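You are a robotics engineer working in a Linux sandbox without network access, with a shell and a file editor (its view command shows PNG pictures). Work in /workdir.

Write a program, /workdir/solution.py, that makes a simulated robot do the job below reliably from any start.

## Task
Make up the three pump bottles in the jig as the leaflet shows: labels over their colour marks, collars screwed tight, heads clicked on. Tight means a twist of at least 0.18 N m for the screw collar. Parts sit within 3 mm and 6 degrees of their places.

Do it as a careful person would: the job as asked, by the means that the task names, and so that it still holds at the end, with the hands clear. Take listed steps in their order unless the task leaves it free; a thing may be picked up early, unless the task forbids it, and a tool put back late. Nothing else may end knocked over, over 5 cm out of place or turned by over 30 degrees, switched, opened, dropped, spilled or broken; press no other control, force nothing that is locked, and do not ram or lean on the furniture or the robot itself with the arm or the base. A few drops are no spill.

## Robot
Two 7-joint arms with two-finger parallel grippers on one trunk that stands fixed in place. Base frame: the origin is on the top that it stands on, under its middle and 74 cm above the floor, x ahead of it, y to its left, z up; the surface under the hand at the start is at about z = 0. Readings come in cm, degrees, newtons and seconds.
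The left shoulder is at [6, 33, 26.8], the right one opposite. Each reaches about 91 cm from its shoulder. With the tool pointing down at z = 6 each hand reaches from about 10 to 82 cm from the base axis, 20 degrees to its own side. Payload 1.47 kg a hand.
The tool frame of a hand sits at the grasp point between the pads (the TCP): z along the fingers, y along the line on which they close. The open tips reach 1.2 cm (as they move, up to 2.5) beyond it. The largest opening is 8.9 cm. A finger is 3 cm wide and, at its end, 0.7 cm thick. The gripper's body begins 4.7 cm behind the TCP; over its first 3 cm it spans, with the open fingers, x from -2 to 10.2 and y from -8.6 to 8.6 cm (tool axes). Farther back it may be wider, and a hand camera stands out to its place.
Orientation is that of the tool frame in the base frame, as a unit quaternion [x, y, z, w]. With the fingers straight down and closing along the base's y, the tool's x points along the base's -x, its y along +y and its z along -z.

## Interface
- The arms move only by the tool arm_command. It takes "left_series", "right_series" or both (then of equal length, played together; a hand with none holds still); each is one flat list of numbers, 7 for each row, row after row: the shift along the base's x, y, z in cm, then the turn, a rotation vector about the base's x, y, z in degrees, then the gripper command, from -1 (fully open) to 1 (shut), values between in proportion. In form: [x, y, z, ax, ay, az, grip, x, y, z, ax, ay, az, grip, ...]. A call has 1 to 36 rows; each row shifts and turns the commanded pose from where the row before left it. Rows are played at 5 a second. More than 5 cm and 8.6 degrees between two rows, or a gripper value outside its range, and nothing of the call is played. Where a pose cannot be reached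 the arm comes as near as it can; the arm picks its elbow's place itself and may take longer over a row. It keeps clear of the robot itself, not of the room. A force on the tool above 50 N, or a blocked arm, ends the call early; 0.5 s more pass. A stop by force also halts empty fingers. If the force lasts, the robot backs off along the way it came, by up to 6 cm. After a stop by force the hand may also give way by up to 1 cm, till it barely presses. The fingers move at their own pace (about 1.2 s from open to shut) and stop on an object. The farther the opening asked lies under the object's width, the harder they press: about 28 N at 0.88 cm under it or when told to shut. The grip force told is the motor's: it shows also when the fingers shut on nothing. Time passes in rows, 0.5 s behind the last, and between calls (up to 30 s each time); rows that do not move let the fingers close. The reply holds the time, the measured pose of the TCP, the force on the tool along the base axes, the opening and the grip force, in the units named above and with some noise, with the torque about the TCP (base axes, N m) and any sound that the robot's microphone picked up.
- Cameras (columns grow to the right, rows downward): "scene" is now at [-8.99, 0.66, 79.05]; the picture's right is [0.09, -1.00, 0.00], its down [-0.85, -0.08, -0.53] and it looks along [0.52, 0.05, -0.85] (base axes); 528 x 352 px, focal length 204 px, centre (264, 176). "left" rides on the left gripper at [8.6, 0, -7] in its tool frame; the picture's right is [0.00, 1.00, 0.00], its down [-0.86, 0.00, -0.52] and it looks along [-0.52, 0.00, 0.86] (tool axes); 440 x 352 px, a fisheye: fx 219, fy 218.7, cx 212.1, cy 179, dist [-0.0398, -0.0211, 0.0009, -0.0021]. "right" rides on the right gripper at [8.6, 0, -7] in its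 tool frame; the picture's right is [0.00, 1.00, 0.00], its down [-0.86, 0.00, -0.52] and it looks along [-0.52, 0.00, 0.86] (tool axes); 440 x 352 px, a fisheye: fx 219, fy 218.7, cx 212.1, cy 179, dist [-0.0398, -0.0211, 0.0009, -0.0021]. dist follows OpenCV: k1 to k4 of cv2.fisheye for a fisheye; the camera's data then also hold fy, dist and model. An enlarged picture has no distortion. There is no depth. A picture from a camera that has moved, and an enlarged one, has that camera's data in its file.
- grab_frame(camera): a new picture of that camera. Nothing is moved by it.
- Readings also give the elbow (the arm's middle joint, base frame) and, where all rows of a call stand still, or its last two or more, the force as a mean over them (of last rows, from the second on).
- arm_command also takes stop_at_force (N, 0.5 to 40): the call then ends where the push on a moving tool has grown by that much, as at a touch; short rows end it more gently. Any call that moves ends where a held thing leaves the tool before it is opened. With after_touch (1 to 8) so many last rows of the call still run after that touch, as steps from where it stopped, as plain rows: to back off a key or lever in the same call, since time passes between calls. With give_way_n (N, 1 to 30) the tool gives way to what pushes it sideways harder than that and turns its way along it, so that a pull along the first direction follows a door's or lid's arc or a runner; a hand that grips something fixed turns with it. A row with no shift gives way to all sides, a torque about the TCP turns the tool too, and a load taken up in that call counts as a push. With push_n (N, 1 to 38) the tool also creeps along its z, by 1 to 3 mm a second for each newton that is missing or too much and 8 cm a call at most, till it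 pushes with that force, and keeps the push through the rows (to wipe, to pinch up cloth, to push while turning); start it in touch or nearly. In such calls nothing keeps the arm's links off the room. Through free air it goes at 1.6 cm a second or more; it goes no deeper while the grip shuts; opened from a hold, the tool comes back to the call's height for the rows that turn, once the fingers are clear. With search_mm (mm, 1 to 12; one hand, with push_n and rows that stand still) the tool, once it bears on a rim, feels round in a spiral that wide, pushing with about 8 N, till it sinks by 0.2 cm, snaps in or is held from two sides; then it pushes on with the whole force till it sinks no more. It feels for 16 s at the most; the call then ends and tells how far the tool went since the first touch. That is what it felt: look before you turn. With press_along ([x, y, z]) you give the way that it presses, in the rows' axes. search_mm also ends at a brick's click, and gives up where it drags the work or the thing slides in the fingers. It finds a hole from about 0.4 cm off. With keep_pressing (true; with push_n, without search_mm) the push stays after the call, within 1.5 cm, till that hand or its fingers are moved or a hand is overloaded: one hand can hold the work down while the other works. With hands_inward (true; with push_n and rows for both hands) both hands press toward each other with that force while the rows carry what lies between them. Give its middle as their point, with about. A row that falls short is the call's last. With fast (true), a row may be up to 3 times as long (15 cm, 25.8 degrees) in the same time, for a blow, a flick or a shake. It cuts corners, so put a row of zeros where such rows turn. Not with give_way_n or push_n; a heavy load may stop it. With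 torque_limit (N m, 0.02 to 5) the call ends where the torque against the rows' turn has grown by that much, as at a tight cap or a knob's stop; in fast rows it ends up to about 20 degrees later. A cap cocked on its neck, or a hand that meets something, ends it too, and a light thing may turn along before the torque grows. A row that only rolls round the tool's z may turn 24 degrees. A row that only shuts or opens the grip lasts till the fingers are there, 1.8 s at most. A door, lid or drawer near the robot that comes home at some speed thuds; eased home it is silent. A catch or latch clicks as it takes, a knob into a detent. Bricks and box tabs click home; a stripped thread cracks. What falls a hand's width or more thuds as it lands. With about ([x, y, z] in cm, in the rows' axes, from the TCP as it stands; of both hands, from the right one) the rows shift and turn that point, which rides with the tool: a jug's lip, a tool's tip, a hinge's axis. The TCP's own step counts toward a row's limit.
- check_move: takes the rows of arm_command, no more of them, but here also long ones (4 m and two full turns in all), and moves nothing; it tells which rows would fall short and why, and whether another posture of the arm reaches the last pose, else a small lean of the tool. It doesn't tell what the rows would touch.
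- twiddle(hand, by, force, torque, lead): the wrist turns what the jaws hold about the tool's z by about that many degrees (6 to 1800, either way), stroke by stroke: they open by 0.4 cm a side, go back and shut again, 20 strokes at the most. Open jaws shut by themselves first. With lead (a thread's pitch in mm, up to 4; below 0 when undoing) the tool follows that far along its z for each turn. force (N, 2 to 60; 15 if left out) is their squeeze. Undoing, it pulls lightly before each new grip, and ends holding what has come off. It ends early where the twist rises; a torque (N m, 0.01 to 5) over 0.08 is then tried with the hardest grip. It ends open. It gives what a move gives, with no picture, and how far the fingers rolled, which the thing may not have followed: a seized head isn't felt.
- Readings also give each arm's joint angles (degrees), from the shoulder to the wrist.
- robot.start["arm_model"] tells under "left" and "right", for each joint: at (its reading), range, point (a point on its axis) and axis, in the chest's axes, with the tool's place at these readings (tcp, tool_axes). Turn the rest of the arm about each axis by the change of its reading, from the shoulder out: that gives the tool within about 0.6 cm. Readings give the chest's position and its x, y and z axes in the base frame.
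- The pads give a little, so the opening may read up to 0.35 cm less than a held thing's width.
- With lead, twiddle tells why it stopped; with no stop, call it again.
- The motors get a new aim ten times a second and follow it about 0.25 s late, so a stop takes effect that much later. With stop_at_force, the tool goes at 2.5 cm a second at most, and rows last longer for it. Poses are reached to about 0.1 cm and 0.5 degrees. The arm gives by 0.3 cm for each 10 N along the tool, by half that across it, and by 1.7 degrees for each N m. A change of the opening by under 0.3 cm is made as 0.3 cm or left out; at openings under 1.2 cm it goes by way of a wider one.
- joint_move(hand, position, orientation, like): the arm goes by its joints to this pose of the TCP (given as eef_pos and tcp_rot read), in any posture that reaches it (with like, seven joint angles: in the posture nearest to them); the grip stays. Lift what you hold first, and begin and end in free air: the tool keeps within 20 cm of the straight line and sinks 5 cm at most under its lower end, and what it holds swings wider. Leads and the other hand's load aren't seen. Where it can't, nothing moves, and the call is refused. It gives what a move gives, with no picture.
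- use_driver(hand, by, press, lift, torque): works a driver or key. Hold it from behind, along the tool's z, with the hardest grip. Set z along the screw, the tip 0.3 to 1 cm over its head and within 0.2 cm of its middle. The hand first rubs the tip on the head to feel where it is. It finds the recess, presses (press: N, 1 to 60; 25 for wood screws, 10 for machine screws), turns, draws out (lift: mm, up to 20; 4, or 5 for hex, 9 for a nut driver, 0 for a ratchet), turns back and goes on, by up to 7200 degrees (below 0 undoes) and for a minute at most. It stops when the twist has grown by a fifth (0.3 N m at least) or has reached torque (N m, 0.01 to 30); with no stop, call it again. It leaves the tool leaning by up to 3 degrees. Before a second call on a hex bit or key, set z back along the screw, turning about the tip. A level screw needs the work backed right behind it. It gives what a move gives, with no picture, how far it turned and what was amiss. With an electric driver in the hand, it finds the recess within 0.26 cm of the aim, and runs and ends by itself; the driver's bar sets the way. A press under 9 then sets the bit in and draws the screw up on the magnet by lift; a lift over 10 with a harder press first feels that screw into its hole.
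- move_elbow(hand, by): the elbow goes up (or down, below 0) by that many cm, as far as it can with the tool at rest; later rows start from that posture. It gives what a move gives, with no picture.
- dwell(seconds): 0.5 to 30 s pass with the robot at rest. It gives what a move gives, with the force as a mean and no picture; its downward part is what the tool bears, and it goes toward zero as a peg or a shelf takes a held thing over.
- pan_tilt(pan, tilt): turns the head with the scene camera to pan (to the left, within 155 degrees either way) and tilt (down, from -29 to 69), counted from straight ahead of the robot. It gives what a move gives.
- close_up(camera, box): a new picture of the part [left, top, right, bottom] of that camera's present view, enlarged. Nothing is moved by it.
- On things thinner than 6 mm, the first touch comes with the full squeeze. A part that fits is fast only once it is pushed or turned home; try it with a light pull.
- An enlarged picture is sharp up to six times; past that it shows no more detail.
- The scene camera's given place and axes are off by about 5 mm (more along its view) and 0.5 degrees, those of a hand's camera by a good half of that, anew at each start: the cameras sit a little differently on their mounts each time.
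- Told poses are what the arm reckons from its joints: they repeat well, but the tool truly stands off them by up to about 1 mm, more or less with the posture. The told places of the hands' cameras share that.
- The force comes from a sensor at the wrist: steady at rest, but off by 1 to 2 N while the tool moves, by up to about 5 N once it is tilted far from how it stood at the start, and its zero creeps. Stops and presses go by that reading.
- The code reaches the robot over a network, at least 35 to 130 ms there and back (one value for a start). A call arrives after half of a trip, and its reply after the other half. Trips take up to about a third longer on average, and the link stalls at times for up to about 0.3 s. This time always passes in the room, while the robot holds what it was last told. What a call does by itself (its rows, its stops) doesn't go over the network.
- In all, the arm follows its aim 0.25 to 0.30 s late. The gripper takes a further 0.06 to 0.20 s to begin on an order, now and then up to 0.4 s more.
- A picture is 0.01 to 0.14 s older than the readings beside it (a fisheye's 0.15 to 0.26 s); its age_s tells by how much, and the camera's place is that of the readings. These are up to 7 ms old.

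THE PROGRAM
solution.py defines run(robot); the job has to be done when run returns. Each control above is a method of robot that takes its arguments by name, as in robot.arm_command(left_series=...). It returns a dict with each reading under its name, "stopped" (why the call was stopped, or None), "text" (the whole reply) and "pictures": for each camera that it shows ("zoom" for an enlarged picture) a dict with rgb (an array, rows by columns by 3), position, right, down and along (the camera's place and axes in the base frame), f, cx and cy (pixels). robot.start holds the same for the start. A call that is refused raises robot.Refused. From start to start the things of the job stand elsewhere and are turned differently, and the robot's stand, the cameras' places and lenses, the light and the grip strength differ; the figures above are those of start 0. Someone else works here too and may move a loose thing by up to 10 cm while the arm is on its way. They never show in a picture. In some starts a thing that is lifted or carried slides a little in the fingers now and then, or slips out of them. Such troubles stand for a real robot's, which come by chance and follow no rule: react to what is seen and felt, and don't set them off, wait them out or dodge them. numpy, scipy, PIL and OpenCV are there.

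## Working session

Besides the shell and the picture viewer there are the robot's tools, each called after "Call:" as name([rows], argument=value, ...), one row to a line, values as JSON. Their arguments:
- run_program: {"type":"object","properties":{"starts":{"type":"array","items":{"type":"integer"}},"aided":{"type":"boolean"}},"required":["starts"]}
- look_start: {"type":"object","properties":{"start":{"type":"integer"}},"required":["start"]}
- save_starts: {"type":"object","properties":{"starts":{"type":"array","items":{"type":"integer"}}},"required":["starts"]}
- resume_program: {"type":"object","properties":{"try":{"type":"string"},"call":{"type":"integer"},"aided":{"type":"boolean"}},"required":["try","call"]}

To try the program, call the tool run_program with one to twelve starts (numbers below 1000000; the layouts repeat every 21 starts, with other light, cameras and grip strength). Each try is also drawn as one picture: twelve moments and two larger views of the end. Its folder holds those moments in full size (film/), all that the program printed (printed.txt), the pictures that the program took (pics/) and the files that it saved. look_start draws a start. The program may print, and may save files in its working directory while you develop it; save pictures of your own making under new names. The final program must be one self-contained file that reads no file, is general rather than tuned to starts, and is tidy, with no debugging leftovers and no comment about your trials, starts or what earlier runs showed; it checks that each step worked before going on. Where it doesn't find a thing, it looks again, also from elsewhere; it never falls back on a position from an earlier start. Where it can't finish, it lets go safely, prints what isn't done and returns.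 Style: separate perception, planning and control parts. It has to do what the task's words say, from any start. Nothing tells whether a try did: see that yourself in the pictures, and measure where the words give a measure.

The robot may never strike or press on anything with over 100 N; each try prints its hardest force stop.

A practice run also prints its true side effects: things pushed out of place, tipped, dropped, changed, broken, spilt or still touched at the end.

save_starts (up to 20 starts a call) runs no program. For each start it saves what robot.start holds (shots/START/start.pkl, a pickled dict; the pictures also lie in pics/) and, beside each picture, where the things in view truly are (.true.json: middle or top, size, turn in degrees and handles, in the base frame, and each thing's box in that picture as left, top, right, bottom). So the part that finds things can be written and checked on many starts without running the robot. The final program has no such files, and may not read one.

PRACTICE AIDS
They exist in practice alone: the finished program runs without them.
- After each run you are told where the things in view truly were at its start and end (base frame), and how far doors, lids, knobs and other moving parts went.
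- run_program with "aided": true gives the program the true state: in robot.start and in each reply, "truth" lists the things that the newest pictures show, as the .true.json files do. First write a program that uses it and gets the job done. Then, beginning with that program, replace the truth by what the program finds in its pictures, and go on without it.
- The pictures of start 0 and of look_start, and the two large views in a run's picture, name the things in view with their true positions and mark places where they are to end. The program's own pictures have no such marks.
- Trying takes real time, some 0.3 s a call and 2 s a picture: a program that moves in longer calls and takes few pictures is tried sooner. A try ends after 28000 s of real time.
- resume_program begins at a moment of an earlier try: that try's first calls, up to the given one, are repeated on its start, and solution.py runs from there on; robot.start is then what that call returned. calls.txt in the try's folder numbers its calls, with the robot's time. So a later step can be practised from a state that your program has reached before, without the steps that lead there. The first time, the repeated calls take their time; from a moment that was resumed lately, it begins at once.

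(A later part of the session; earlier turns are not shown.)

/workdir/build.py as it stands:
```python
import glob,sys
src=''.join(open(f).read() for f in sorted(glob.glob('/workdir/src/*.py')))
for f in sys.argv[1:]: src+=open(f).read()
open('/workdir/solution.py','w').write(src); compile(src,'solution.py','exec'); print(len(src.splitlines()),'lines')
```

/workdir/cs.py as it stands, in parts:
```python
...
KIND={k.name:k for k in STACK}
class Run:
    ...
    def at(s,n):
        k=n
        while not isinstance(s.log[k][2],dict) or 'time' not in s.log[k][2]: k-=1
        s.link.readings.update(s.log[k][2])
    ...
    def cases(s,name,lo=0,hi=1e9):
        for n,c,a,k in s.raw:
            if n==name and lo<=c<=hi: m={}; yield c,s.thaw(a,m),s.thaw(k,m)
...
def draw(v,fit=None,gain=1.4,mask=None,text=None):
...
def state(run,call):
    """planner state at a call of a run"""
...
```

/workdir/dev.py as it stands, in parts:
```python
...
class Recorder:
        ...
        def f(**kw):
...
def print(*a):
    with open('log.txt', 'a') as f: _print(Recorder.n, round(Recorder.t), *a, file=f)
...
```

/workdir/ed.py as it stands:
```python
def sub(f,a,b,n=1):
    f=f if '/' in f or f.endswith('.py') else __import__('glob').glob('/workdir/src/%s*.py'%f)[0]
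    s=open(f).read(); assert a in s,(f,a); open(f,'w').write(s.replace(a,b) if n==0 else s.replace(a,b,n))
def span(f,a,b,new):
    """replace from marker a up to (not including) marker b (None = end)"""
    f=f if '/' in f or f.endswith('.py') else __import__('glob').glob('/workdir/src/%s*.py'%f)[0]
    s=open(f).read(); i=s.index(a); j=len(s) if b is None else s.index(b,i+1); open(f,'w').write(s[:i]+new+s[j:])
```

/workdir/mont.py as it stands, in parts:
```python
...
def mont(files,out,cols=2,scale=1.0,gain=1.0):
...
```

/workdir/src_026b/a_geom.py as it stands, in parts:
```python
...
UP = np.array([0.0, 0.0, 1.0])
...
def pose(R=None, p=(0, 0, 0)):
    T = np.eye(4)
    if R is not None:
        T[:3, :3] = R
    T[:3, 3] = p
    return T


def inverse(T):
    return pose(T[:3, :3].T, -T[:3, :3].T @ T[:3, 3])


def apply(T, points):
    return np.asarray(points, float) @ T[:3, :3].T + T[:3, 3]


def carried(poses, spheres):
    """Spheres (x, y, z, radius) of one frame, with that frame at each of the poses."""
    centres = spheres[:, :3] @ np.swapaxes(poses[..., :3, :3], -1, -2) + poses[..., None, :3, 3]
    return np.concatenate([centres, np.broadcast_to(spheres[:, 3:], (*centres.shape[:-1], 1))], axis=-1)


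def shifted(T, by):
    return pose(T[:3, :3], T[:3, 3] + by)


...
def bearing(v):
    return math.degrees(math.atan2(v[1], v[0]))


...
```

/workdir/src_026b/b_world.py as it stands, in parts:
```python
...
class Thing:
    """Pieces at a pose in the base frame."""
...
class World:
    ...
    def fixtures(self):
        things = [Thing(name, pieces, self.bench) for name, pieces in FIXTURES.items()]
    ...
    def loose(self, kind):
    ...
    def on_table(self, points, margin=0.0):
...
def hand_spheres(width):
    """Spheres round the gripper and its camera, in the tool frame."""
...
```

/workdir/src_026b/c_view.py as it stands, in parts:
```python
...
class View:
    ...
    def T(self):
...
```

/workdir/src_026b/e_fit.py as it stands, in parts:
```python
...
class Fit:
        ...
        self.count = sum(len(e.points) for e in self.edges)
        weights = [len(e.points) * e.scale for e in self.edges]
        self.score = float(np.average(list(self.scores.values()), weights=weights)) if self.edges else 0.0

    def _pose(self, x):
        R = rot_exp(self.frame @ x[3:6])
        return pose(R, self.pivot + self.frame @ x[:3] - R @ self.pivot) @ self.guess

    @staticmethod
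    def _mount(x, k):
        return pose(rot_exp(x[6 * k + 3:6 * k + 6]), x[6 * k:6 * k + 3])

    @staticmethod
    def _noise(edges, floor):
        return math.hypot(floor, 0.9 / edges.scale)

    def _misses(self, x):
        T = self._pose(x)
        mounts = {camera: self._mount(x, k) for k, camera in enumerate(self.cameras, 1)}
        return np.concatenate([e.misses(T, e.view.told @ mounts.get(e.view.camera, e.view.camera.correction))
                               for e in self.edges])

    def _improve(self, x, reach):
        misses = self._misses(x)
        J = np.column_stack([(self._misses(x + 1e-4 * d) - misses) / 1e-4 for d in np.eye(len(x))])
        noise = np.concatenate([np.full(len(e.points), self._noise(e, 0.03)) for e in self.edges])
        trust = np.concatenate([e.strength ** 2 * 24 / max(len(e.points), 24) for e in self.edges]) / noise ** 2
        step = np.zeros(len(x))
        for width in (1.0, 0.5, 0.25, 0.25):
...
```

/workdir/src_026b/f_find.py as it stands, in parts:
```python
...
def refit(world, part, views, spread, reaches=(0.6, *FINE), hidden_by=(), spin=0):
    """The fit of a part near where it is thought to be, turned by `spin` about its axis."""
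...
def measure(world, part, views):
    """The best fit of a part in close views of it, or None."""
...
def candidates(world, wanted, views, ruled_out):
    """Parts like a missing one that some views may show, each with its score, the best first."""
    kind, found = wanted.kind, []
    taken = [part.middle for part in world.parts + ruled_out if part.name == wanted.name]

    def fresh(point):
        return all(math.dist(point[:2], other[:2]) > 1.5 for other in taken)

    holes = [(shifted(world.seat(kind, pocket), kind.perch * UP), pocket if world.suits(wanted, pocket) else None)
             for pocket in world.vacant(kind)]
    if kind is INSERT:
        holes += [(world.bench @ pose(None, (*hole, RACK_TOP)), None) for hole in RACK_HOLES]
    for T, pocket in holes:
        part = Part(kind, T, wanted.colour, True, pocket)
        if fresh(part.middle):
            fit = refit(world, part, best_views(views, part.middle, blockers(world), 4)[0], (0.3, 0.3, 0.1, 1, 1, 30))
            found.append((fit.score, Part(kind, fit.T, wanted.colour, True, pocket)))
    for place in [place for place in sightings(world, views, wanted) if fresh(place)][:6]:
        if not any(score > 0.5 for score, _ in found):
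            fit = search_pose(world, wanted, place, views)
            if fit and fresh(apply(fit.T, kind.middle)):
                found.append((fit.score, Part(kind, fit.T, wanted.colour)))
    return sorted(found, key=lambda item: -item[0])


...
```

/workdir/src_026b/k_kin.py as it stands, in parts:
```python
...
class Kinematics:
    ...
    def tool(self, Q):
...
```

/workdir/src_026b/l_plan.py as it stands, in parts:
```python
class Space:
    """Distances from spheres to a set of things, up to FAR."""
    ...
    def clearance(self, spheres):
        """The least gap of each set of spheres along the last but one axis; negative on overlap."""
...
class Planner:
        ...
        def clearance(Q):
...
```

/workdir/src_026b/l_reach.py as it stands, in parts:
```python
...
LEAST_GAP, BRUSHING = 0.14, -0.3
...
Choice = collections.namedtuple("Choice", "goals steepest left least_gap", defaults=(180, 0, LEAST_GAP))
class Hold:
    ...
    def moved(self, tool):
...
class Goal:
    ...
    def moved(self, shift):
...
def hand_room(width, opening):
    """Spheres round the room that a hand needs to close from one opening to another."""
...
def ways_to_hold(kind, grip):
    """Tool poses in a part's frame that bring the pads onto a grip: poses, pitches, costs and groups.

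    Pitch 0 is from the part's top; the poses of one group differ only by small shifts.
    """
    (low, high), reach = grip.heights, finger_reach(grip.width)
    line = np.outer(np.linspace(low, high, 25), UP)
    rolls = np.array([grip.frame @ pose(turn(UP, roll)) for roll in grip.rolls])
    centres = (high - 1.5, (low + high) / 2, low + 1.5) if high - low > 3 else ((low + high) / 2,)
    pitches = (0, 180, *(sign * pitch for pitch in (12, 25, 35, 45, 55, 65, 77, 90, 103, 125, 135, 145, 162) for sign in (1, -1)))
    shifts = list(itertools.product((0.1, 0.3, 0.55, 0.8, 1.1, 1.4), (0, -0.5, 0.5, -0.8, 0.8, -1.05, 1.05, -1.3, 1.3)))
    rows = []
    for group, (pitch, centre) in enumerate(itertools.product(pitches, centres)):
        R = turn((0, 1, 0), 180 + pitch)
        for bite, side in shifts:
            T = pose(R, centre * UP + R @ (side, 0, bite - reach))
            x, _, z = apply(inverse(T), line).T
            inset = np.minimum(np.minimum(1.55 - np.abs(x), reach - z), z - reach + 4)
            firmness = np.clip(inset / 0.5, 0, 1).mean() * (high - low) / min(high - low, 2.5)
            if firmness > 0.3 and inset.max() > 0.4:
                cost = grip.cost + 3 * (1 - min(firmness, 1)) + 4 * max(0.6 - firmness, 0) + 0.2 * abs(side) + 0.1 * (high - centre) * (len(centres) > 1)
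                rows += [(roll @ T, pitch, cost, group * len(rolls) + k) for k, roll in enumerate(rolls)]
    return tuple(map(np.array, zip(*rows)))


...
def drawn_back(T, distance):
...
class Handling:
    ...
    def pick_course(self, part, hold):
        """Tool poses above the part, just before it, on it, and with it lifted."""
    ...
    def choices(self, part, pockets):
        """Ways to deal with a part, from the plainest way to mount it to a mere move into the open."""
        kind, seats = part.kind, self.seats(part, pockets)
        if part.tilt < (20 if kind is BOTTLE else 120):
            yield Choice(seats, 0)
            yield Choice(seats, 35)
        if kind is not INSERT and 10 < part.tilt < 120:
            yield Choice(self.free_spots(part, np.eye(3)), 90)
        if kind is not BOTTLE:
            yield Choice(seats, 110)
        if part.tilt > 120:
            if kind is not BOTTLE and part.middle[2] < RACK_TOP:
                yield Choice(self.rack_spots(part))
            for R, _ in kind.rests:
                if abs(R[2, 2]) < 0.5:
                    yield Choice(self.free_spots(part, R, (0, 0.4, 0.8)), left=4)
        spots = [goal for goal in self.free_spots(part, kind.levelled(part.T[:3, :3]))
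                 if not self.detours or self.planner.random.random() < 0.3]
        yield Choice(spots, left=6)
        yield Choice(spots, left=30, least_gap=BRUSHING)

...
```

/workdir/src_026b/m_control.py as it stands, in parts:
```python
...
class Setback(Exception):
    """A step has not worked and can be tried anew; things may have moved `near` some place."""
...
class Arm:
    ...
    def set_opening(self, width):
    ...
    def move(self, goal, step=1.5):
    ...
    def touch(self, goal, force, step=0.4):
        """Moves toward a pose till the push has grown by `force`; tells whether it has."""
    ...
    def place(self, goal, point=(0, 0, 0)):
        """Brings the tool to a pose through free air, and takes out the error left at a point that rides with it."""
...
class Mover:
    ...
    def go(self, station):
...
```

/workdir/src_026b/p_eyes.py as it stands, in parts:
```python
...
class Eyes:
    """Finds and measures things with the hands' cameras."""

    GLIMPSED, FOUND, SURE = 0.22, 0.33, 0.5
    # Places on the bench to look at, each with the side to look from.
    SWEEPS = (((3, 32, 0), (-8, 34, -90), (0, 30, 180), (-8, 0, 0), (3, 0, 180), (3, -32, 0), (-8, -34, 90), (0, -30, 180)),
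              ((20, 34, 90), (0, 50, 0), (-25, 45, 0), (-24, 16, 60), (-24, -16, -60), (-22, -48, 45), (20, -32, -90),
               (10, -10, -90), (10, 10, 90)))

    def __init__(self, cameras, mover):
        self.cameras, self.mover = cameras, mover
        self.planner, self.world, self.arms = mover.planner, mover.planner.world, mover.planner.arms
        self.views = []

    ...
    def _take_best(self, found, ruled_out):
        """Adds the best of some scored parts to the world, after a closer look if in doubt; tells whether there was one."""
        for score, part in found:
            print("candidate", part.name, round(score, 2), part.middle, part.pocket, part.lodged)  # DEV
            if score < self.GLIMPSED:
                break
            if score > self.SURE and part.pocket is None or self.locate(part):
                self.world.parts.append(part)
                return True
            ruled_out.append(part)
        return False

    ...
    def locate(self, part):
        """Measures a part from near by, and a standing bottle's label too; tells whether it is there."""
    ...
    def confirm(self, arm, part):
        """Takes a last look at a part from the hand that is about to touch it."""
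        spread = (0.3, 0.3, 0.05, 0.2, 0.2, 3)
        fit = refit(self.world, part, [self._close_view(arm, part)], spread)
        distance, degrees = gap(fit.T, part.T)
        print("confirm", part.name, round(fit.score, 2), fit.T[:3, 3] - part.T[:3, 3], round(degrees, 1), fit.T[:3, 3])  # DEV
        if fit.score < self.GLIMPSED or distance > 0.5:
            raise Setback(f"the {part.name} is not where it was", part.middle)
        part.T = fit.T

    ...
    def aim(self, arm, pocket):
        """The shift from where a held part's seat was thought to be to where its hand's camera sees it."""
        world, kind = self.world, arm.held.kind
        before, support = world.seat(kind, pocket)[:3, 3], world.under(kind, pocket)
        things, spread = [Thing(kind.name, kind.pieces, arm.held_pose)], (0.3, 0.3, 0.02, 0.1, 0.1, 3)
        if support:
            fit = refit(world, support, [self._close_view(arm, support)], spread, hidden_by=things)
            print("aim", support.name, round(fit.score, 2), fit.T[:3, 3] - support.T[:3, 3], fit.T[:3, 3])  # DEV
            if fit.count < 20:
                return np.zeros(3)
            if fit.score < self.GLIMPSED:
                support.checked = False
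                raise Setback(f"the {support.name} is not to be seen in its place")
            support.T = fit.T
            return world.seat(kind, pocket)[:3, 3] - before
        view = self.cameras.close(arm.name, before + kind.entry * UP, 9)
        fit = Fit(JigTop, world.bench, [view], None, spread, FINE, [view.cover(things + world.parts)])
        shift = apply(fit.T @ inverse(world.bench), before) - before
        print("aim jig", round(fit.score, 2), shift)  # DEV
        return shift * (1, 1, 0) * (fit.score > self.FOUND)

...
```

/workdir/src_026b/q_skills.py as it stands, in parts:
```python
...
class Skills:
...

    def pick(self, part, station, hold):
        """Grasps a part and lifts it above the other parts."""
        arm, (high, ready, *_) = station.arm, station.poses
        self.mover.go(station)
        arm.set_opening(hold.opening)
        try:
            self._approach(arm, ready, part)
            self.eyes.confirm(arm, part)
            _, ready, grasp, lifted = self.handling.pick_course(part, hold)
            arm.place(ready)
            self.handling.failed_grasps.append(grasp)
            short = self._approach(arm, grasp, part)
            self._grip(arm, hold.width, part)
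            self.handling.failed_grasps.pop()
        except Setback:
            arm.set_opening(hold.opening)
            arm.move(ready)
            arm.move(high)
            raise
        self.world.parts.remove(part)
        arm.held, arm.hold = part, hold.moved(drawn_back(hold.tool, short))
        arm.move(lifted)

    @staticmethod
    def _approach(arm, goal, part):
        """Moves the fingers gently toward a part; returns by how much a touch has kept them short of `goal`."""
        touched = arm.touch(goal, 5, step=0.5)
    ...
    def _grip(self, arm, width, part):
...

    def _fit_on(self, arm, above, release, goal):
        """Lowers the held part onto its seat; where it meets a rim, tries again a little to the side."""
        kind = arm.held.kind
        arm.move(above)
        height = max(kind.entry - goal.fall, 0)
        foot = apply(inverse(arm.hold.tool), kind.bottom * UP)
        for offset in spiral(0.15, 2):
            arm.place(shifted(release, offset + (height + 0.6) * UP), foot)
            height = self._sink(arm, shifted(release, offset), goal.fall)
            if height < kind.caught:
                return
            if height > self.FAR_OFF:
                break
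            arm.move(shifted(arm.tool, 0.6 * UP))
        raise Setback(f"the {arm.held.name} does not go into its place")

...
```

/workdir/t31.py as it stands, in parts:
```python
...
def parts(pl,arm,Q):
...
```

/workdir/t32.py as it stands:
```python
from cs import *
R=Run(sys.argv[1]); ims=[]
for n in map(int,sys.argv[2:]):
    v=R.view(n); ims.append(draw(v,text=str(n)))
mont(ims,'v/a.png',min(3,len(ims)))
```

```bash
cd /workdir && python3 - <<'E'
from cs import *
R,W,pl,H=state('025_start76',592)
print(W.bench[:3,3],bearing(W.bench[:3,0]))
for n in (10,300,592):
    k=n
    while not (isinstance(R.log[k][2],dict) and R.log[k][2].get('truth')): k-=1
    for t in R.log[k][2]['truth']:
        if 'jig' in t['name'] or 'collar' in t['name'] or 'board' in t['name'] or 'tray' in t['name']: print(k,{a:b for a,b in t.items() if a!='box'})
R.at(596); a=R.arms[1]; T=a.tool; print(T, a.width)
sp=carried(T,hand_spheres(a.width)); loc=apply(inverse(W.bench),sp[:,:3]); 
o=np.argsort(loc[:,2]-sp[:,3])[:12]; print(np.column_stack([loc[o],sp[o,3]]))
for t in W.fixtures()+W.parts: print(t.name, Space([t]).clearance(sp[None]))
E
python3 t32.py 025_start76 588 592
```

```text
[38.99 -5.54 -0.01] -0.23740073629317135
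10 {'name': 'screw collar', 'centre': [49.1, 1.9, 1.8], 'size': [3.2, 3.0, 1.8], 'yaw': -30.0, 'tilt': 0, 'foot_top_z': [0.9, 2.7]}
10 {'name': 'screw collar', 'centre': [49.1, -17.7, 1.8], 'size': [3.2, 3.0, 1.8], 'yaw': -14.0, 'tilt': 0, 'foot_top_z': [0.9, 2.7]}
10 {'name': 'screw collar', 'centre': [25.8, -5.5, 1.8], 'size': [3.2, 3.0, 1.8], 'yaw': -2.0, 'tilt': 0, 'foot_top_z': [0.9, 2.7]}
10 {'name': 'bottle jig', 'centre': [39.0, -5.5, 3.1], 'size': [27.0, 9.0, 4.4], 'yaw': -90.0, 'tilt': 0, 'foot_top_z': [0.9, 5.3]}
10 {'name': 'pump kit board', 'centre': [37.0, -5.5, 5.2], 'size': [74.0, 30.0, 10.3], 'yaw': -90.0, 'tilt': 0, 'foot_top_z': [0.0, 10.3]}
300 {'name': 'screw collar', 'centre': [49.1, 1.9, 1.8], 'size': [3.2, 3.0, 1.8], 'yaw': -30.0, 'tilt': 0, 'foot_top_z': [0.9, 2.7]}
300 {'name': 'screw collar', 'centre': [49.1, -17.7, 1.8], 'size': [3.2, 3.0, 1.8], 'yaw': -14.0, 'tilt': 0, 'foot_top_z': [0.9, 2.7]}
300 {'name': 'screw collar', 'centre': [25.8, -5.5, 1.8], 'size': [3.2, 3.0, 1.8], 'yaw': -2.0, 'tilt': 0, 'foot_top_z': [0.9, 2.7]}
300 {'name': 'bottle jig', 'centre': [39.0, -5.5, 3.1], 'size': [27.0, 9.0, 4.4], 'yaw': -90.0, 'tilt': 0, 'foot_top_z': [0.9, 5.3]}
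300 {'name': 'pump kit board', 'centre': [37.0, -5.5, 5.2], 'size': [74.0, 30.0, 10.3], 'yaw': -90.0, 'tilt': 0, 'foot_top_z': [0.0, 10.3]}
592 {'name': 'screw collar', 'centre': [39.0, -14.0, 12.7], 'size': [3.2, 3.0, 1.8], 'yaw': 116.0, 'tilt': 0, 'foot_top_z': [11.8, 13.6]}
592 {'name': 'screw collar', 'centre': [45.3, -13.9, 1.8], 'size': [3.2, 3.0, 1.8], 'yaw': -76.0, 'tilt': 180, 'foot_top_z': [0.9, 2.7]}
592 {'name': 'screw collar', 'centre': [39.0, -5.5, 12.7], 'size': [3.2, 3.0, 1.8], 'yaw': 172.0, 'tilt': 0, 'foot_top_z': [11.8, 13.6]}
592 {'name': 'bottle jig', 'centre': [39.0, -5.5, 3.1], 'size': [27.0, 9.0, 4.4], 'yaw': -90.0, 'tilt': 0, 'foot_top_z': [0.9, 5.3]}
592 {'name': 'pump kit board', 'centre': [37.0, -5.5, 5.2], 'size': [74.0, 30.0, 10.3], 'yaw': -90.0, 'tilt': 0, 'foot_top_z': [0.0, 10.3]}
[[  0.73   0.68   0.    46.1 ]
 [  0.68  -0.73   0.   -13.2 ]
 [  0.     0.    -1.     7.72]
 [  0.     0.     0.     1.  ]] 3.74
[[  6.62  -5.08   5.45   0.15]
 [  6.44  -5.18   5.7    0.4 ]
 [  5.88  -5.71   5.7    0.4 ]
 [  5.31  -6.23   5.7    0.4 ]
 [  4.75  -6.75   5.7    0.4 ]
 [  4.64  -6.92   5.45   0.15]
 [  9.64  -8.33   5.45   0.15]
 [  9.53  -8.51   5.7    0.4 ]
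 [  8.97  -9.03   5.7    0.4 ]
 [  8.41  -9.55   5.7    0.4 ]
 [  7.85 -10.07   5.7    0.4 ]
 [  7.67 -10.17   5.45   0.15]]
table [5.]
board [4.4]
pegs [5.]
jig [0.06]
rack [5.]
walls [5.]
post [5.]
post [5.]
leaflet [5.]
head [5.]
head [5.]
head [5.]
pink bottle [5.]
green bottle [2.11]
blue bottle [1.35]
insert [5.]
insert [3.28]
insert [1.83]
collar [2.04]
collar [2.77]
collar [2.62]
```

View /workdir/v/a.png

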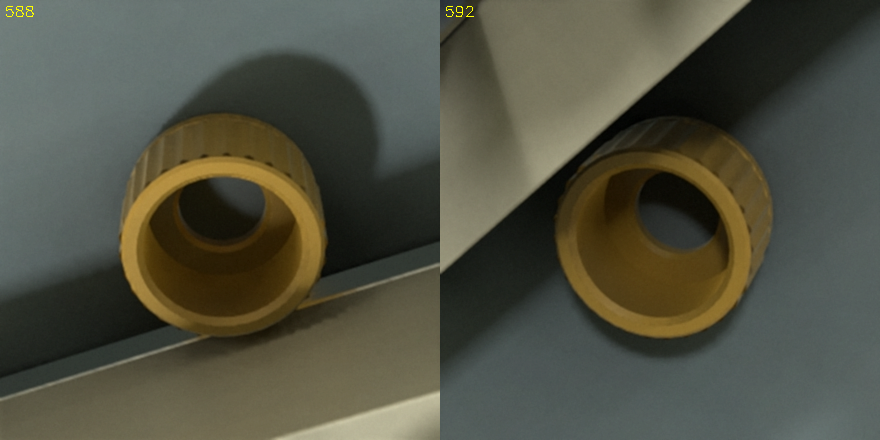

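```bash
cd /workdir && python3 t35.py 025_start76 592 collar; cat t47.py | head -60; cat t11.py | head -20
```

```text
head None [ 45.56 -35.95   2.13] 0
head None [ 27.18 -35.13   2.14] 0
head None [ 33.29 -46.22   1.24] 180
pink bottle 0 [38.98  3.11  9.08] 0
green bottle 1 [38.88 -5.56  9.08] 0
blue bottle 2 [ 38.96 -13.93   9.08] 0
insert 0 [38.98  3.11 14.9 ] 0
insert 1 [38.87 -5.59 14.9 ] 0
insert 2 [ 38.94 -14.03  14.88] 0
collar 2 [ 38.97 -14.07  12.69] 0
collar 1 [38.94 -5.6  12.69] 0
collar None [ 45.31 -13.89   1.84] 180
[0]
48 110 0 holds 0 None 0.5s
10 180 0 holds 0 None 4.0s
216 180 4 holds 0 None 1.9s
72 180 6 holds 0 None 4.1s
72 180 30 holds 9 r cost 13.3 hold 11.7 w3.1/3.7 pitch 180 tilt 0 az 75 tip [ 0.74 -0.74  1.2 ] | put 0.9 pocket None tilt 0 az -165 yaw -64 5.5s
# synthetic dropped parts: planning coverage
from cs import *
from t11 import desc
R,W,pl,H=state(sys.argv[1],int(sys.argv[2])); kind=KIND[sys.argv[3]]; mode=sys.argv[4]; rng=np.random.default_rng(int(sys.argv[6]) if len(sys.argv)>6 else 0)
part=W.loose(kind)[0]; n=0
while n<int(sys.argv[5]):
    if mode=='gutter':
        x,y=rng.uniform(14.1,15.2),rng.uniform(-20,20); Rr=W.bench[:3,:3]@turn(UP,rng.choice([0,180])+rng.uniform(-3,3))@kind.rests[0][0]
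        part.T=kind.laid(Rr,apply(W.bench,(x,y,0)))
    else:
        x,y=rng.uniform(-20,13),rng.uniform(-28,34); Rr=turn(UP,rng.uniform(0,360))@kind.rests[rng.integers(len(kind.rests))][0]
        if mode=='behind': x=rng.uniform(5,13)
        part.T=kind.laid(Rr,W.grounded(apply(W.bench,np.array([x,y,0.]))))
        if part.middle[2]>5: continue
        pts=part.points(); sp=np.column_stack([pts,np.zeros(len(pts))])
        if pl.space([part]).clearance(sp[None])[0]<-.03: continue
    n+=1; part.propped=False; H.detours=0; t0=time.process_time(); f=H.plan(part,[k for k in W.vacant(kind) if W.suits(part,k)])
    print('%.1f %.1f tilt %d yaw %d:'%(x,y,part.tilt,bearing(part.T[:3,2])),f and desc(part,f[0],f[1],H.put_station(f[0].arm,part,f[1],f[2])),'%.0fs'%(time.process_time()-t0))
# planning dry run on true poses taken from the survey datasets
from t7 import *
import os
def worlds():
    if os.path.exists('v/worlds.pkl'): return P('v/worlds.pkl')
    out={}
    for r in RUNS:
        d=load(r); W=world_of(d); L=[]
        for p in d.parts:
            T=p.T
            if p.true['tilt']:
                Z=[v for v in d.sel('part') if np.linalg.norm(v.note[2][:2]-p.middle[:2])<.1]
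                T=search_pose(W,p,W.grounded(np.array(p.true['centre'],float)),Z).T
            L.append((p.kind.name,p.colour,T))
        out[int(r[9:])]=(W.bench,W.leaflet,L)
    pickle.dump(out,open('v/worlds.pkl','wb')); return out
K={k.name:k for k in STACK}
def setup(n):
    b,l,L=worlds()[n]; W=World(b,l); W.doubt=0; W.surveyed=True; W.marks=COLOURS
    W.parts=[Part(K[k],T,c) for k,c,T in L]
```

```bash
cd /workdir && cat > t58.py <<'E'
from cs import *
R,W,pl,H=state(sys.argv[1],int(sys.argv[2]))
part=W.loose(KIND[sys.argv[3]])[0]; kind=part.kind
grip=kind.grips[0]
tools,pitches,costs,groups=ways_to_hold(kind,grip); at=part.T@tools
room=hand_room(grip.width,grip.width+.9)
ok=np.flatnonzero((at[:,2,2]<-.22)&(np.abs(at[:,2,1])<.62))
things=[t for t in W.fixtures()+W.parts if t is not part]
tot=Space(things).clearance(carried(at[ok],room))
own=Space([Thing(kind.name, kind.pieces, pose())]).clearance(carried(tools[ok],hand_spheres(grip.width+.5)))
for p in np.unique(pitches[ok]):
    m=np.flatnonzero((pitches[ok]==p)&(own>.2)); 
    if not len(m): continue
    k=m[np.argmax(tot[m])]; T=at[ok[k]]; sp=carried(T,room)
    out=[]
    for t in things:
        g=Space([t]).clearance(sp[:,None]); j=np.argmin(g)
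        if g[j]<.6: out.append((t.name,round(g[j],2),np.round(room[j],1).tolist()))
    print(p,round(tot[k],2),'x',np.round(T[:3,0],2),'z',np.round(T[:3,2],2),out)
E
python3 t58.py 025_start76 592 collar
```

```text
-162 -0.18 x [-0.71 -0.63  0.31] z [-0.23 -0.2  -0.95] [('board', np.float64(-0.08), [-1.4, -1.9, 2.3, 0.2]), ('jig', np.float64(-0.18), [1.2, 2.4, 2.0, 0.4]), ('collar', np.float64(0.08), [9.2, 0.0, -8.3, 2.5])]
-145 0.11 x [-0.82  0.05  0.57] z [-0.57  0.04 -0.82] [('board', np.float64(0.35), [-1.4, -1.9, 2.3, 0.2]), ('jig', np.float64(0.11), [1.4, -1.9, 2.3, 0.2]), ('leaflet', np.float64(0.32), [-4.2, 0.0, -10.0, 2.9])]
-135 -0.39 x [-0.59  0.39  0.71] z [-0.59  0.39 -0.71] [('board', np.float64(-0.12), [-1.4, -1.9, 2.3, 0.2]), ('jig', np.float64(-0.33), [1.2, -2.4, 2.0, 0.4]), ('leaflet', np.float64(-0.39), [-4.2, 0.0, -10.0, 2.9])]
-125 -0.69 x [-0.32 -0.48  0.82] z [-0.45 -0.68 -0.57] [('table', np.float64(0.21), [-1.4, -1.9, 2.3, 0.2]), ('board', np.float64(-0.69), [-1.4, -1.9, 2.3, 0.2]), ('jig', np.float64(-0.6), [1.2, 2.4, 2.0, 0.4]), ('leaflet', np.float64(0.37), [0.0, -1.8, -14.0, 4.2])]
-103 -2.04 x [-0.1   0.2   0.97] z [-0.43  0.87 -0.22] [('table', np.float64(-1.14), [-4.2, 0.0, -10.0, 2.9]), ('board', np.float64(-2.04), [-4.2, 0.0, -10.0, 2.9]), ('jig', np.float64(-0.87), [1.2, -2.4, 2.0, 0.4]), ('leaflet', np.float64(-0.93), [0.0, 1.8, -14.0, 4.2])]
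103 -5.52 x [-0.07 -0.21 -0.97] z [ 0.31  0.92 -0.22] [('table', np.float64(-5.52), [8.0, 0.0, -9.3, 1.4]), ('board', np.float64(-2.09), [4.0, 0.0, -12.3, 1.4]), ('jig', np.float64(-2.88), [-0.5, 4.1, -4.1, 1.5]), ('head', np.float64(0.18), [0.0, 0.0, -17.5, 4.6]), ('blue bottle', np.float64(-0.85), [-0.5, 3.2, -2.8, 1.5])]
125 -1.61 x [ 0.32  0.48 -0.82] z [-0.45 -0.68 -0.57] [('table', np.float64(-1.0), [9.2, 0.0, -8.3, 2.5]), ('board', np.float64(-1.61), [9.2, 0.0, -8.3, 2.5]), ('jig', np.float64(-1.17), [-1.2, -2.4, 2.0, 0.4]), ('leaflet', np.float64(-0.62), [9.2, 0.0, -8.3, 2.5])]
135 -0.71 x [ 0.39  0.59 -0.71] z [-0.39 -0.59 -0.71] [('table', np.float64(0.04), [9.2, 0.0, -8.3, 2.5]), ('board', np.float64(-0.47), [1.4, 1.9, 2.3, 0.2]), ('jig', np.float64(-0.67), [-1.2, -2.4, 2.0, 0.4]), ('leaflet', np.float64(-0.71), [9.2, 0.0, -8.3, 2.5])]
145 -0.6 x [ 0.45  0.68 -0.57] z [-0.32 -0.48 -0.82] [('table', np.float64(0.51), [1.4, 1.9, 2.3, 0.2]), ('board', np.float64(-0.39), [1.4, 1.9, 2.3, 0.2]), ('jig', np.float64(-0.6), [-1.2, -2.4, 2.0, 0.4]), ('leaflet', np.float64(0.39), [9.2, 0.0, -8.3, 2.5])]
162 -0.18 x [ 0.71  0.63 -0.31] z [-0.23 -0.2  -0.95] [('board', np.float64(-0.08), [1.4, 1.9, 2.3, 0.2]), ('jig', np.float64(-0.18), [-1.2, -2.4, 2.0, 0.4]), ('leaflet', np.float64(0.49), [9.2, 0.0, -8.3, 2.5])]
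180 -0.22 x [-0.75 -0.66 -0.  ] z [ 0.  0. -1.] [('jig', np.float64(-0.22), [1.2, 2.4, -0.6, 0.4]), ('blue bottle', np.float64(0.09), [0.0, 3.2, -8.5, 3.3])]
```

```bash
cd /workdir && cat ed.py && python3 - <<'E'
from ed import *
sub('l_reach',"(12, 25, 35, 45, 55, 65, 77, 90, 103, 125, 135, 145, 162)","(7, 14, 25, 35, 45, 55, 65, 77, 90, 103, 125, 135, 145, 155, 166, 173)")
E
python3 build.py dev.py; python3 t58.py 025_start76 592 collar | cut -c1-260; python3 t35.py 025_start76 592 collar | tail -5
```

```text
def sub(f,a,b,n=1):
    f=f if '/' in f or f.endswith('.py') else __import__('glob').glob('/workdir/src/%s*.py'%f)[0]
    s=open(f).read(); assert a in s,(f,a); open(f,'w').write(s.replace(a,b) if n==0 else s.replace(a,b,n))
def span(f,a,b,new):
    """replace from marker a up to (not including) marker b (None = end)"""
    f=f if '/' in f or f.endswith('.py') else __import__('glob').glob('/workdir/src/%s*.py'%f)[0]
    s=open(f).read(); i=s.index(a); j=len(s) if b is None else s.index(b,i+1); open(f,'w').write(s[:i]+new+s[j:])
2760 lines
-173 -0.09 x [-0.83  0.55  0.12] z [-0.1   0.07 -0.99] [('board', np.float64(0.36), [-1.4, -1.9, 2.3, 0.2]), ('jig', np.float64(0.06), [1.2, -2.4, 2.0, 0.4]), ('green bottle', np.float64(0.48), [9.2, 0.0, -8.3, 2.5]), ('blue bottle', np.float64(-0.07), [9.2, 0
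-166 -0.15 x [-0.73 -0.64  0.24] z [-0.18 -0.16 -0.97] [('board', np.float64(0.27), [-1.4, -1.9, 2.3, 0.2]), ('jig', np.float64(-0.15), [1.2, 2.4, 2.0, 0.4]), ('collar', np.float64(0.05), [9.2, 0.0, -8.3, 2.5])]
-155 -0.01 x [-0.81 -0.4   0.42] z [-0.38 -0.19 -0.91] [('board', np.float64(0.06), [-1.4, -1.9, 2.3, 0.2]), ('jig', np.float64(-0.01), [1.2, 2.4, 2.0, 0.4]), ('insert', np.float64(0.43), [9.2, 0.0, -8.3, 2.5]), ('collar', np.float64(0.04), [9.2, 0.0, -8.3, 2.
-145 0.11 x [-0.82  0.05  0.57] z [-0.57  0.04 -0.82] [('board', np.float64(0.35), [-1.4, -1.9, 2.3, 0.2]), ('jig', np.float64(0.11), [1.4, -1.9, 2.3, 0.2]), ('leaflet', np.float64(0.32), [-4.2, 0.0, -10.0, 2.9])]
-135 -0.39 x [-0.59  0.39  0.71] z [-0.59  0.39 -0.71] [('board', np.float64(-0.12), [-1.4, -1.9, 2.3, 0.2]), ('jig', np.float64(-0.33), [1.2, -2.4, 2.0, 0.4]), ('leaflet', np.float64(-0.39), [-4.2, 0.0, -10.0, 2.9])]
-125 -0.69 x [-0.32 -0.48  0.82] z [-0.45 -0.68 -0.57] [('table', np.float64(0.21), [-1.4, -1.9, 2.3, 0.2]), ('board', np.float64(-0.69), [-1.4, -1.9, 2.3, 0.2]), ('jig', np.float64(-0.6), [1.2, 2.4, 2.0, 0.4]), ('leaflet', np.float64(0.37), [0.0, -1.8, -14.0,
-103 -2.04 x [-0.1   0.2   0.97] z [-0.43  0.87 -0.22] [('table', np.float64(-1.14), [-4.2, 0.0, -10.0, 2.9]), ('board', np.float64(-2.04), [-4.2, 0.0, -10.0, 2.9]), ('jig', np.float64(-0.87), [1.2, -2.4, 2.0, 0.4]), ('leaflet', np.float64(-0.93), [0.0, 1.8, -
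103 -5.52 x [-0.07 -0.21 -0.97] z [ 0.31  0.92 -0.22] [('table', np.float64(-5.52), [8.0, 0.0, -9.3, 1.4]), ('board', np.float64(-2.09), [4.0, 0.0, -12.3, 1.4]), ('jig', np.float64(-2.88), [-0.5, 4.1, -4.1, 1.5]), ('head', np.float64(0.18), [0.0, 0.0, -17.5, 4
125 -1.61 x [ 0.32  0.48 -0.82] z [-0.45 -0.68 -0.57] [('table', np.float64(-1.0), [9.2, 0.0, -8.3, 2.5]), ('board', np.float64(-1.61), [9.2, 0.0, -8.3, 2.5]), ('jig', np.float64(-1.17), [-1.2, -2.4, 2.0, 0.4]), ('leaflet', np.float64(-0.62), [9.2, 0.0, -8.3, 
135 -0.71 x [ 0.39  0.59 -0.71] z [-0.39 -0.59 -0.71] [('table', np.float64(0.04), [9.2, 0.0, -8.3, 2.5]), ('board', np.float64(-0.47), [1.4, 1.9, 2.3, 0.2]), ('jig', np.float64(-0.67), [-1.2, -2.4, 2.0, 0.4]), ('leaflet', np.float64(-0.71), [9.2, 0.0, -8.3, 2
145 -0.6 x [ 0.45  0.68 -0.57] z [-0.32 -0.48 -0.82] [('table', np.float64(0.51), [1.4, 1.9, 2.3, 0.2]), ('board', np.float64(-0.39), [1.4, 1.9, 2.3, 0.2]), ('jig', np.float64(-0.6), [-1.2, -2.4, 2.0, 0.4]), ('leaflet', np.float64(0.39), [9.2, 0.0, -8.3, 2.5])
155 -0.36 x [ 0.6  -0.68 -0.42] z [-0.28  0.32 -0.91] [('table', np.float64(0.55), [1.4, 1.9, 2.3, 0.2]), ('board', np.float64(-0.35), [1.4, 1.9, 2.3, 0.2]), ('jig', np.float64(-0.36), [-1.2, 2.4, 2.0, 0.4]), ('leaflet', np.float64(0.34), [9.2, 0.0, -8.3, 2.5]
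166 0.12 x [ 0.81 -0.54 -0.24] z [-0.2   0.13 -0.97] [('board', np.float64(0.27), [1.4, 1.9, 2.3, 0.2]), ('jig', np.float64(0.12), [-1.2, 2.4, 2.0, 0.4]), ('leaflet', np.float64(0.36), [9.2, 0.0, -8.3, 2.5])]
173 0.48 x [ 0.94 -0.32 -0.12] z [-0.12  0.04 -0.99] [('board', np.float64(0.56), [1.4, 1.9, 2.3, 0.2]), ('collar', np.float64(0.48), [-4.2, 0.0, -10.0, 2.9])]
180 -0.22 x [-0.75 -0.66 -0.  ] z [ 0.  0. -1.] [('jig', np.float64(-0.22), [1.2, 2.4, -0.6, 0.4]), ('blue bottle', np.float64(0.09), [0.0, 3.2, -8.5, 3.3])]
48 110 0 holds 0 None 0.6s
10 180 0 holds 3 l cost 7.6 hold 7.0 w3.1/4.9 pitch 173 tilt 7 az 161 tip [0.73 0.2  1.3 ] | put 0.2 pocket None tilt 7 az 165 yaw 180 7.3s
216 180 4 holds 0 None 2.8s
72 180 6 holds 3 l cost 8.3 hold 7.0 w3.1/4.9 pitch 173 tilt 7 az 161 tip [0.73 0.2  1.3 ] | put 0.9 pocket None tilt 7 az 131 yaw 146 7.5s
72 180 30 holds 25 l cost 8.9 hold 7.6 w3.1/4.0 pitch 173 tilt 7 az 161 tip [0.73 0.2  1.3 ] | put 0.9 pocket None tilt 7 az 131 yaw 146 8.3s
```

```bash
cd /workdir && python3 - <<'E'
from cs import *
R=Run('025_start81')
for c,a,k in R.cases('measure',634,637):
    W,part,views=a; fit=measure(W,part,views); print(c,fit.score,fit.count,[len(e.points) for e in fit.edges])
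ims=[draw(v,fit,text=str(v.call)) for v in views]
for c,a,k in R.cases('refit',695,700):
    fit=refit(*a,**k); print(fit.score,fit.count); ims.append(draw(a[2][0],fit,text=str(c)))
for c,a,k in R.cases('refit',1250,1254):
    fit=refit(*a,**k); print(fit.score,fit.count); ims.append(draw(a[2][0],fit,text=str(c)))
for c,a,k in R.cases('refit',1362,1366):
    fit=refit(*a,**k); print(fit.score,fit.count); ims.append(draw(a[2][0],fit,text=str(c)))
mont(ims,'v/a.png',3)
for n in range(1253,1261):
    name,kw,r=R.log[n]
    if isinstance(r,dict) and 'time' in r: print(n,name,{k:(np.round(v[:7],2).tolist(),len(v)//7) if k.endswith('series') else v for k,v in kw.items() if k not in('like','orientation','position')},r['right_eef_pos'],r['right_force'],(r['stopped'] or '')[:20])
E
```

```text
634 0.3092787996230748 155 [77, 78]
637 0.3038113428197764 235 [78, 78, 79]
0.0 0
0.5922893264953304 16
0.07155517398784773 7
1254 arm_command {'right_series': ([0.11, -0.13, 0.01, -0.06, -0.25, 0.23, 0.1], 1)} [40.93, 9.56, 10.7] [0.1, 0.2, 0.5] 
1255 dwell {'seconds': 0.5} [40.93, 9.58, 10.72] [0.1, 0.1, 0.5] 
1256 arm_command {'right_series': ([0.0, -0.0, -0.44, -0.0, 0.03, 0.03, 0.1], 6), 'stop_at_force': 5} [40.97, 9.58, 8.61] [0.5, 0.2, 1.6] stopped in row 6 (ri
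1257 dwell {'seconds': 0.5} [40.98, 9.59, 8.61] [0.1, -0.1, 0.8] 
1258 arm_command {'right_series': ([0.0, 0.0, 0.0, 0.0, 0.0, 0.0, 0.1], 1)} [40.98, 9.59, 8.61] [0.2, 0.1, 0.8] 
1259 arm_command {'right_series': ([-0.02, -0.02, 1.06, -0.01, 0.08, 0.08, 0.1], 2)} [40.91, 9.51, 10.7] [0.2, 0.0, 0.3] 
1260 arm_command {'right_series': ([-0.01, 0.04, 1.19, -0.01, -0.06, -0.05, 0.1], 4)} [40.87, 9.66, 15.43] [0.4, 0.0, 0.3] 
```

View /workdir/v/a.png

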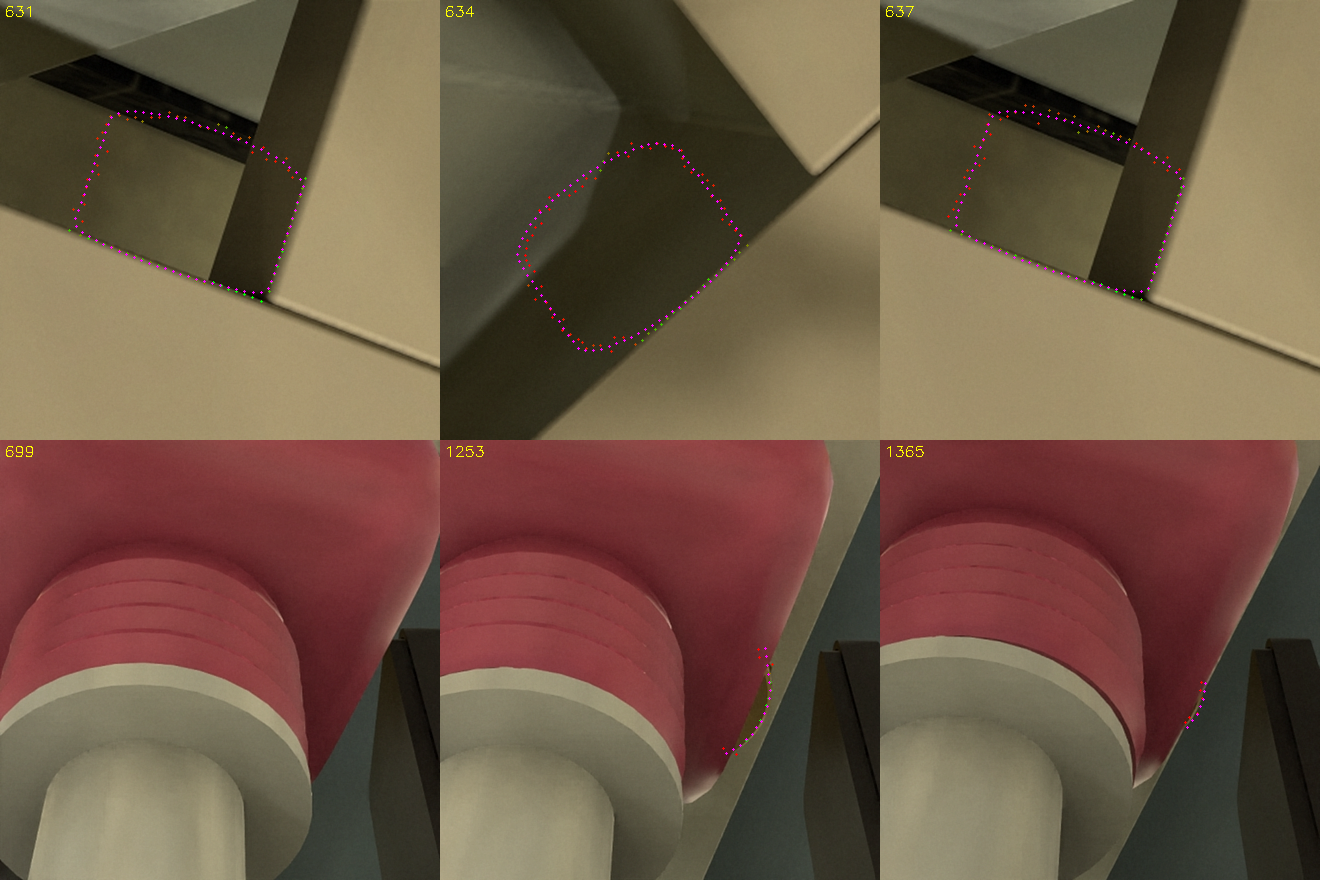

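```bash
cd /workdir && python3 - <<'E'
from ed import *
span('q_','    def pick(self','    @staticmethod\n    def _approach','''    def pick(self, part, station, hold):
        """Grasps a part and lifts it above the other parts."""
        arm, (high, ready, grasp, _) = station.arm, station.poses
        self.mover.go(station)
        arm.set_opening(hold.opening)
        self.handling.failed_grasps.append(grasp)
        way_in = [high]
        try:
            self._approach(arm, ready, part)
            self.eyes.confirm(arm, part)
            _, ready, grasp, lifted = self.handling.pick_course(part, hold)
            arm.place(ready)
            way_in.append(ready)
            short = self._approach(arm, grasp, part)
            self._grip(arm, hold.width, part)
        except Setback:
            arm.set_opening(hold.opening)
            for T in reversed(way_in):
                arm.move(T)
            raise
        self.handling.failed_grasps.pop()
        self.world.parts.remove(part)
        arm.held, arm.hold = part, hold.moved(drawn_back(hold.tool, short))
        arm.move(lifted)

''')
span('q_','    @staticmethod\n    def _set_down','    def _fit_on','''    @staticmethod
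    def _set_down(arm, above, release, goal):
        """Lowers the held part till it bears, which it does early if it has slid down in the fingers."""
        arm.move(above)
        for force in (4, 8):
            arm.touch(shifted(release, -0.5 * UP * (goal.fall == 0)), force, step=0.3)
            print("set down", arm.tool[2, 3] - release[2, 3])  # DEV
            if arm.tool[2, 3] - release[2, 3] < 1.0:
                return
        if goal.propped:
            raise Setback(f"the {arm.held.name} does not go back into its hole")

''')
sub('p_','''        if fit.score < self.GLIMPSED or distance > 0.5:''','''        if fit.count < self.FEWEST_POINTS:
            return
        if fit.score < self.GLIMPSED or distance > 0.5:''')
sub('p_','if fit.count < 20:','if fit.count < self.FEWEST_POINTS:')
sub('p_','''    GLIMPSED, FOUND, SURE = 0.22, 0.33, 0.5
''','''    GLIMPSED, FOUND, SURE = 0.22, 0.33, 0.5
    FEWEST_POINTS = 20
''')
sub('p_','''"""Takes a last look at a part from the hand that is about to touch it."""''','''"""Takes a last look at a part from the hand that is about to touch it, unless other things hide it."""''')
sub('p_','if score > self.SURE and part.pocket is None or self.locate(part):','if score > self.SURE and part.pocket is None and self.world.last_seen is None or self.locate(part):')
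sub('f_','if fit and fresh(apply(fit.T, kind.middle)):','if fit and fresh(apply(fit.T, kind.middle)) and world.on_table(apply(fit.T, kind.middle)):')
sub('l_reach','''        yield Choice(spots, left=30, least_gap=BRUSHING)''','''        yield Choice(spots, left=12, least_gap=0.0)
        yield Choice(spots, left=30, least_gap=BRUSHING)''')
E
python3 build.py dev.py; grep -h "^[0-9]* [0-9]* confirm" runs/024_*/log.txt | awk '{print $4,$5,$6}' | sed 's/\[.*//' | awk '{s=($NF); k=$1; if(k=="pink"||k=="green"||k=="blue")k="bottle"; n[k]++; if(!(k in m)||s<m[k])m[k]=s} END{for(k in n)print k,n[k],m[k]}'; python3 - <<'E'
from cs import *
import collections
cnt=collections.defaultdict(list)
for run in ('024_start54','024_start56','024_start57'):
    R=Run(run)
    calls={int(l.split()[0]) for l in open(f'runs/{run}/log.txt') if ' confirm ' in l}
    for c,a,k in R.cases('refit'):
        if c in calls: f=refit(*a,**k); cnt[a[1].kind.name,a[1].pocket is not None].append(f.count)
for k,v in cnt.items(): print(k,sorted(v))
E
```

```text
2769 lines
insert 36 0.52
head 85 0.01
bottle 56 0.0
collar 101 0.07
('bottle', False) [59, 63, 65, 65, 65, 65, 66, 66, 66, 66, 66, 70, 72, 73, 73, 73, 76]
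('insert', False) [65, 66, 66, 66, 66, 66, 67, 67, 68]
('collar', False) [117, 117, 117, 117, 117, 117, 117, 117, 117, 118]
('collar', True) [42, 44, 63, 64, 64, 64, 65, 65, 66, 69, 70, 71, 71, 72, 73, 73, 74, 75]
('head', False) [38, 40, 43, 43, 43, 45, 45, 46, 46, 46]
('head', True) [42, 42, 43, 43, 44, 44, 44, 45, 45, 45, 46, 47]
```

```bash
cd /workdir && python3 build.py dev.py && python3 -c "import solution" && grep -n "truth" solution.py
```

```text
2769 lines
```

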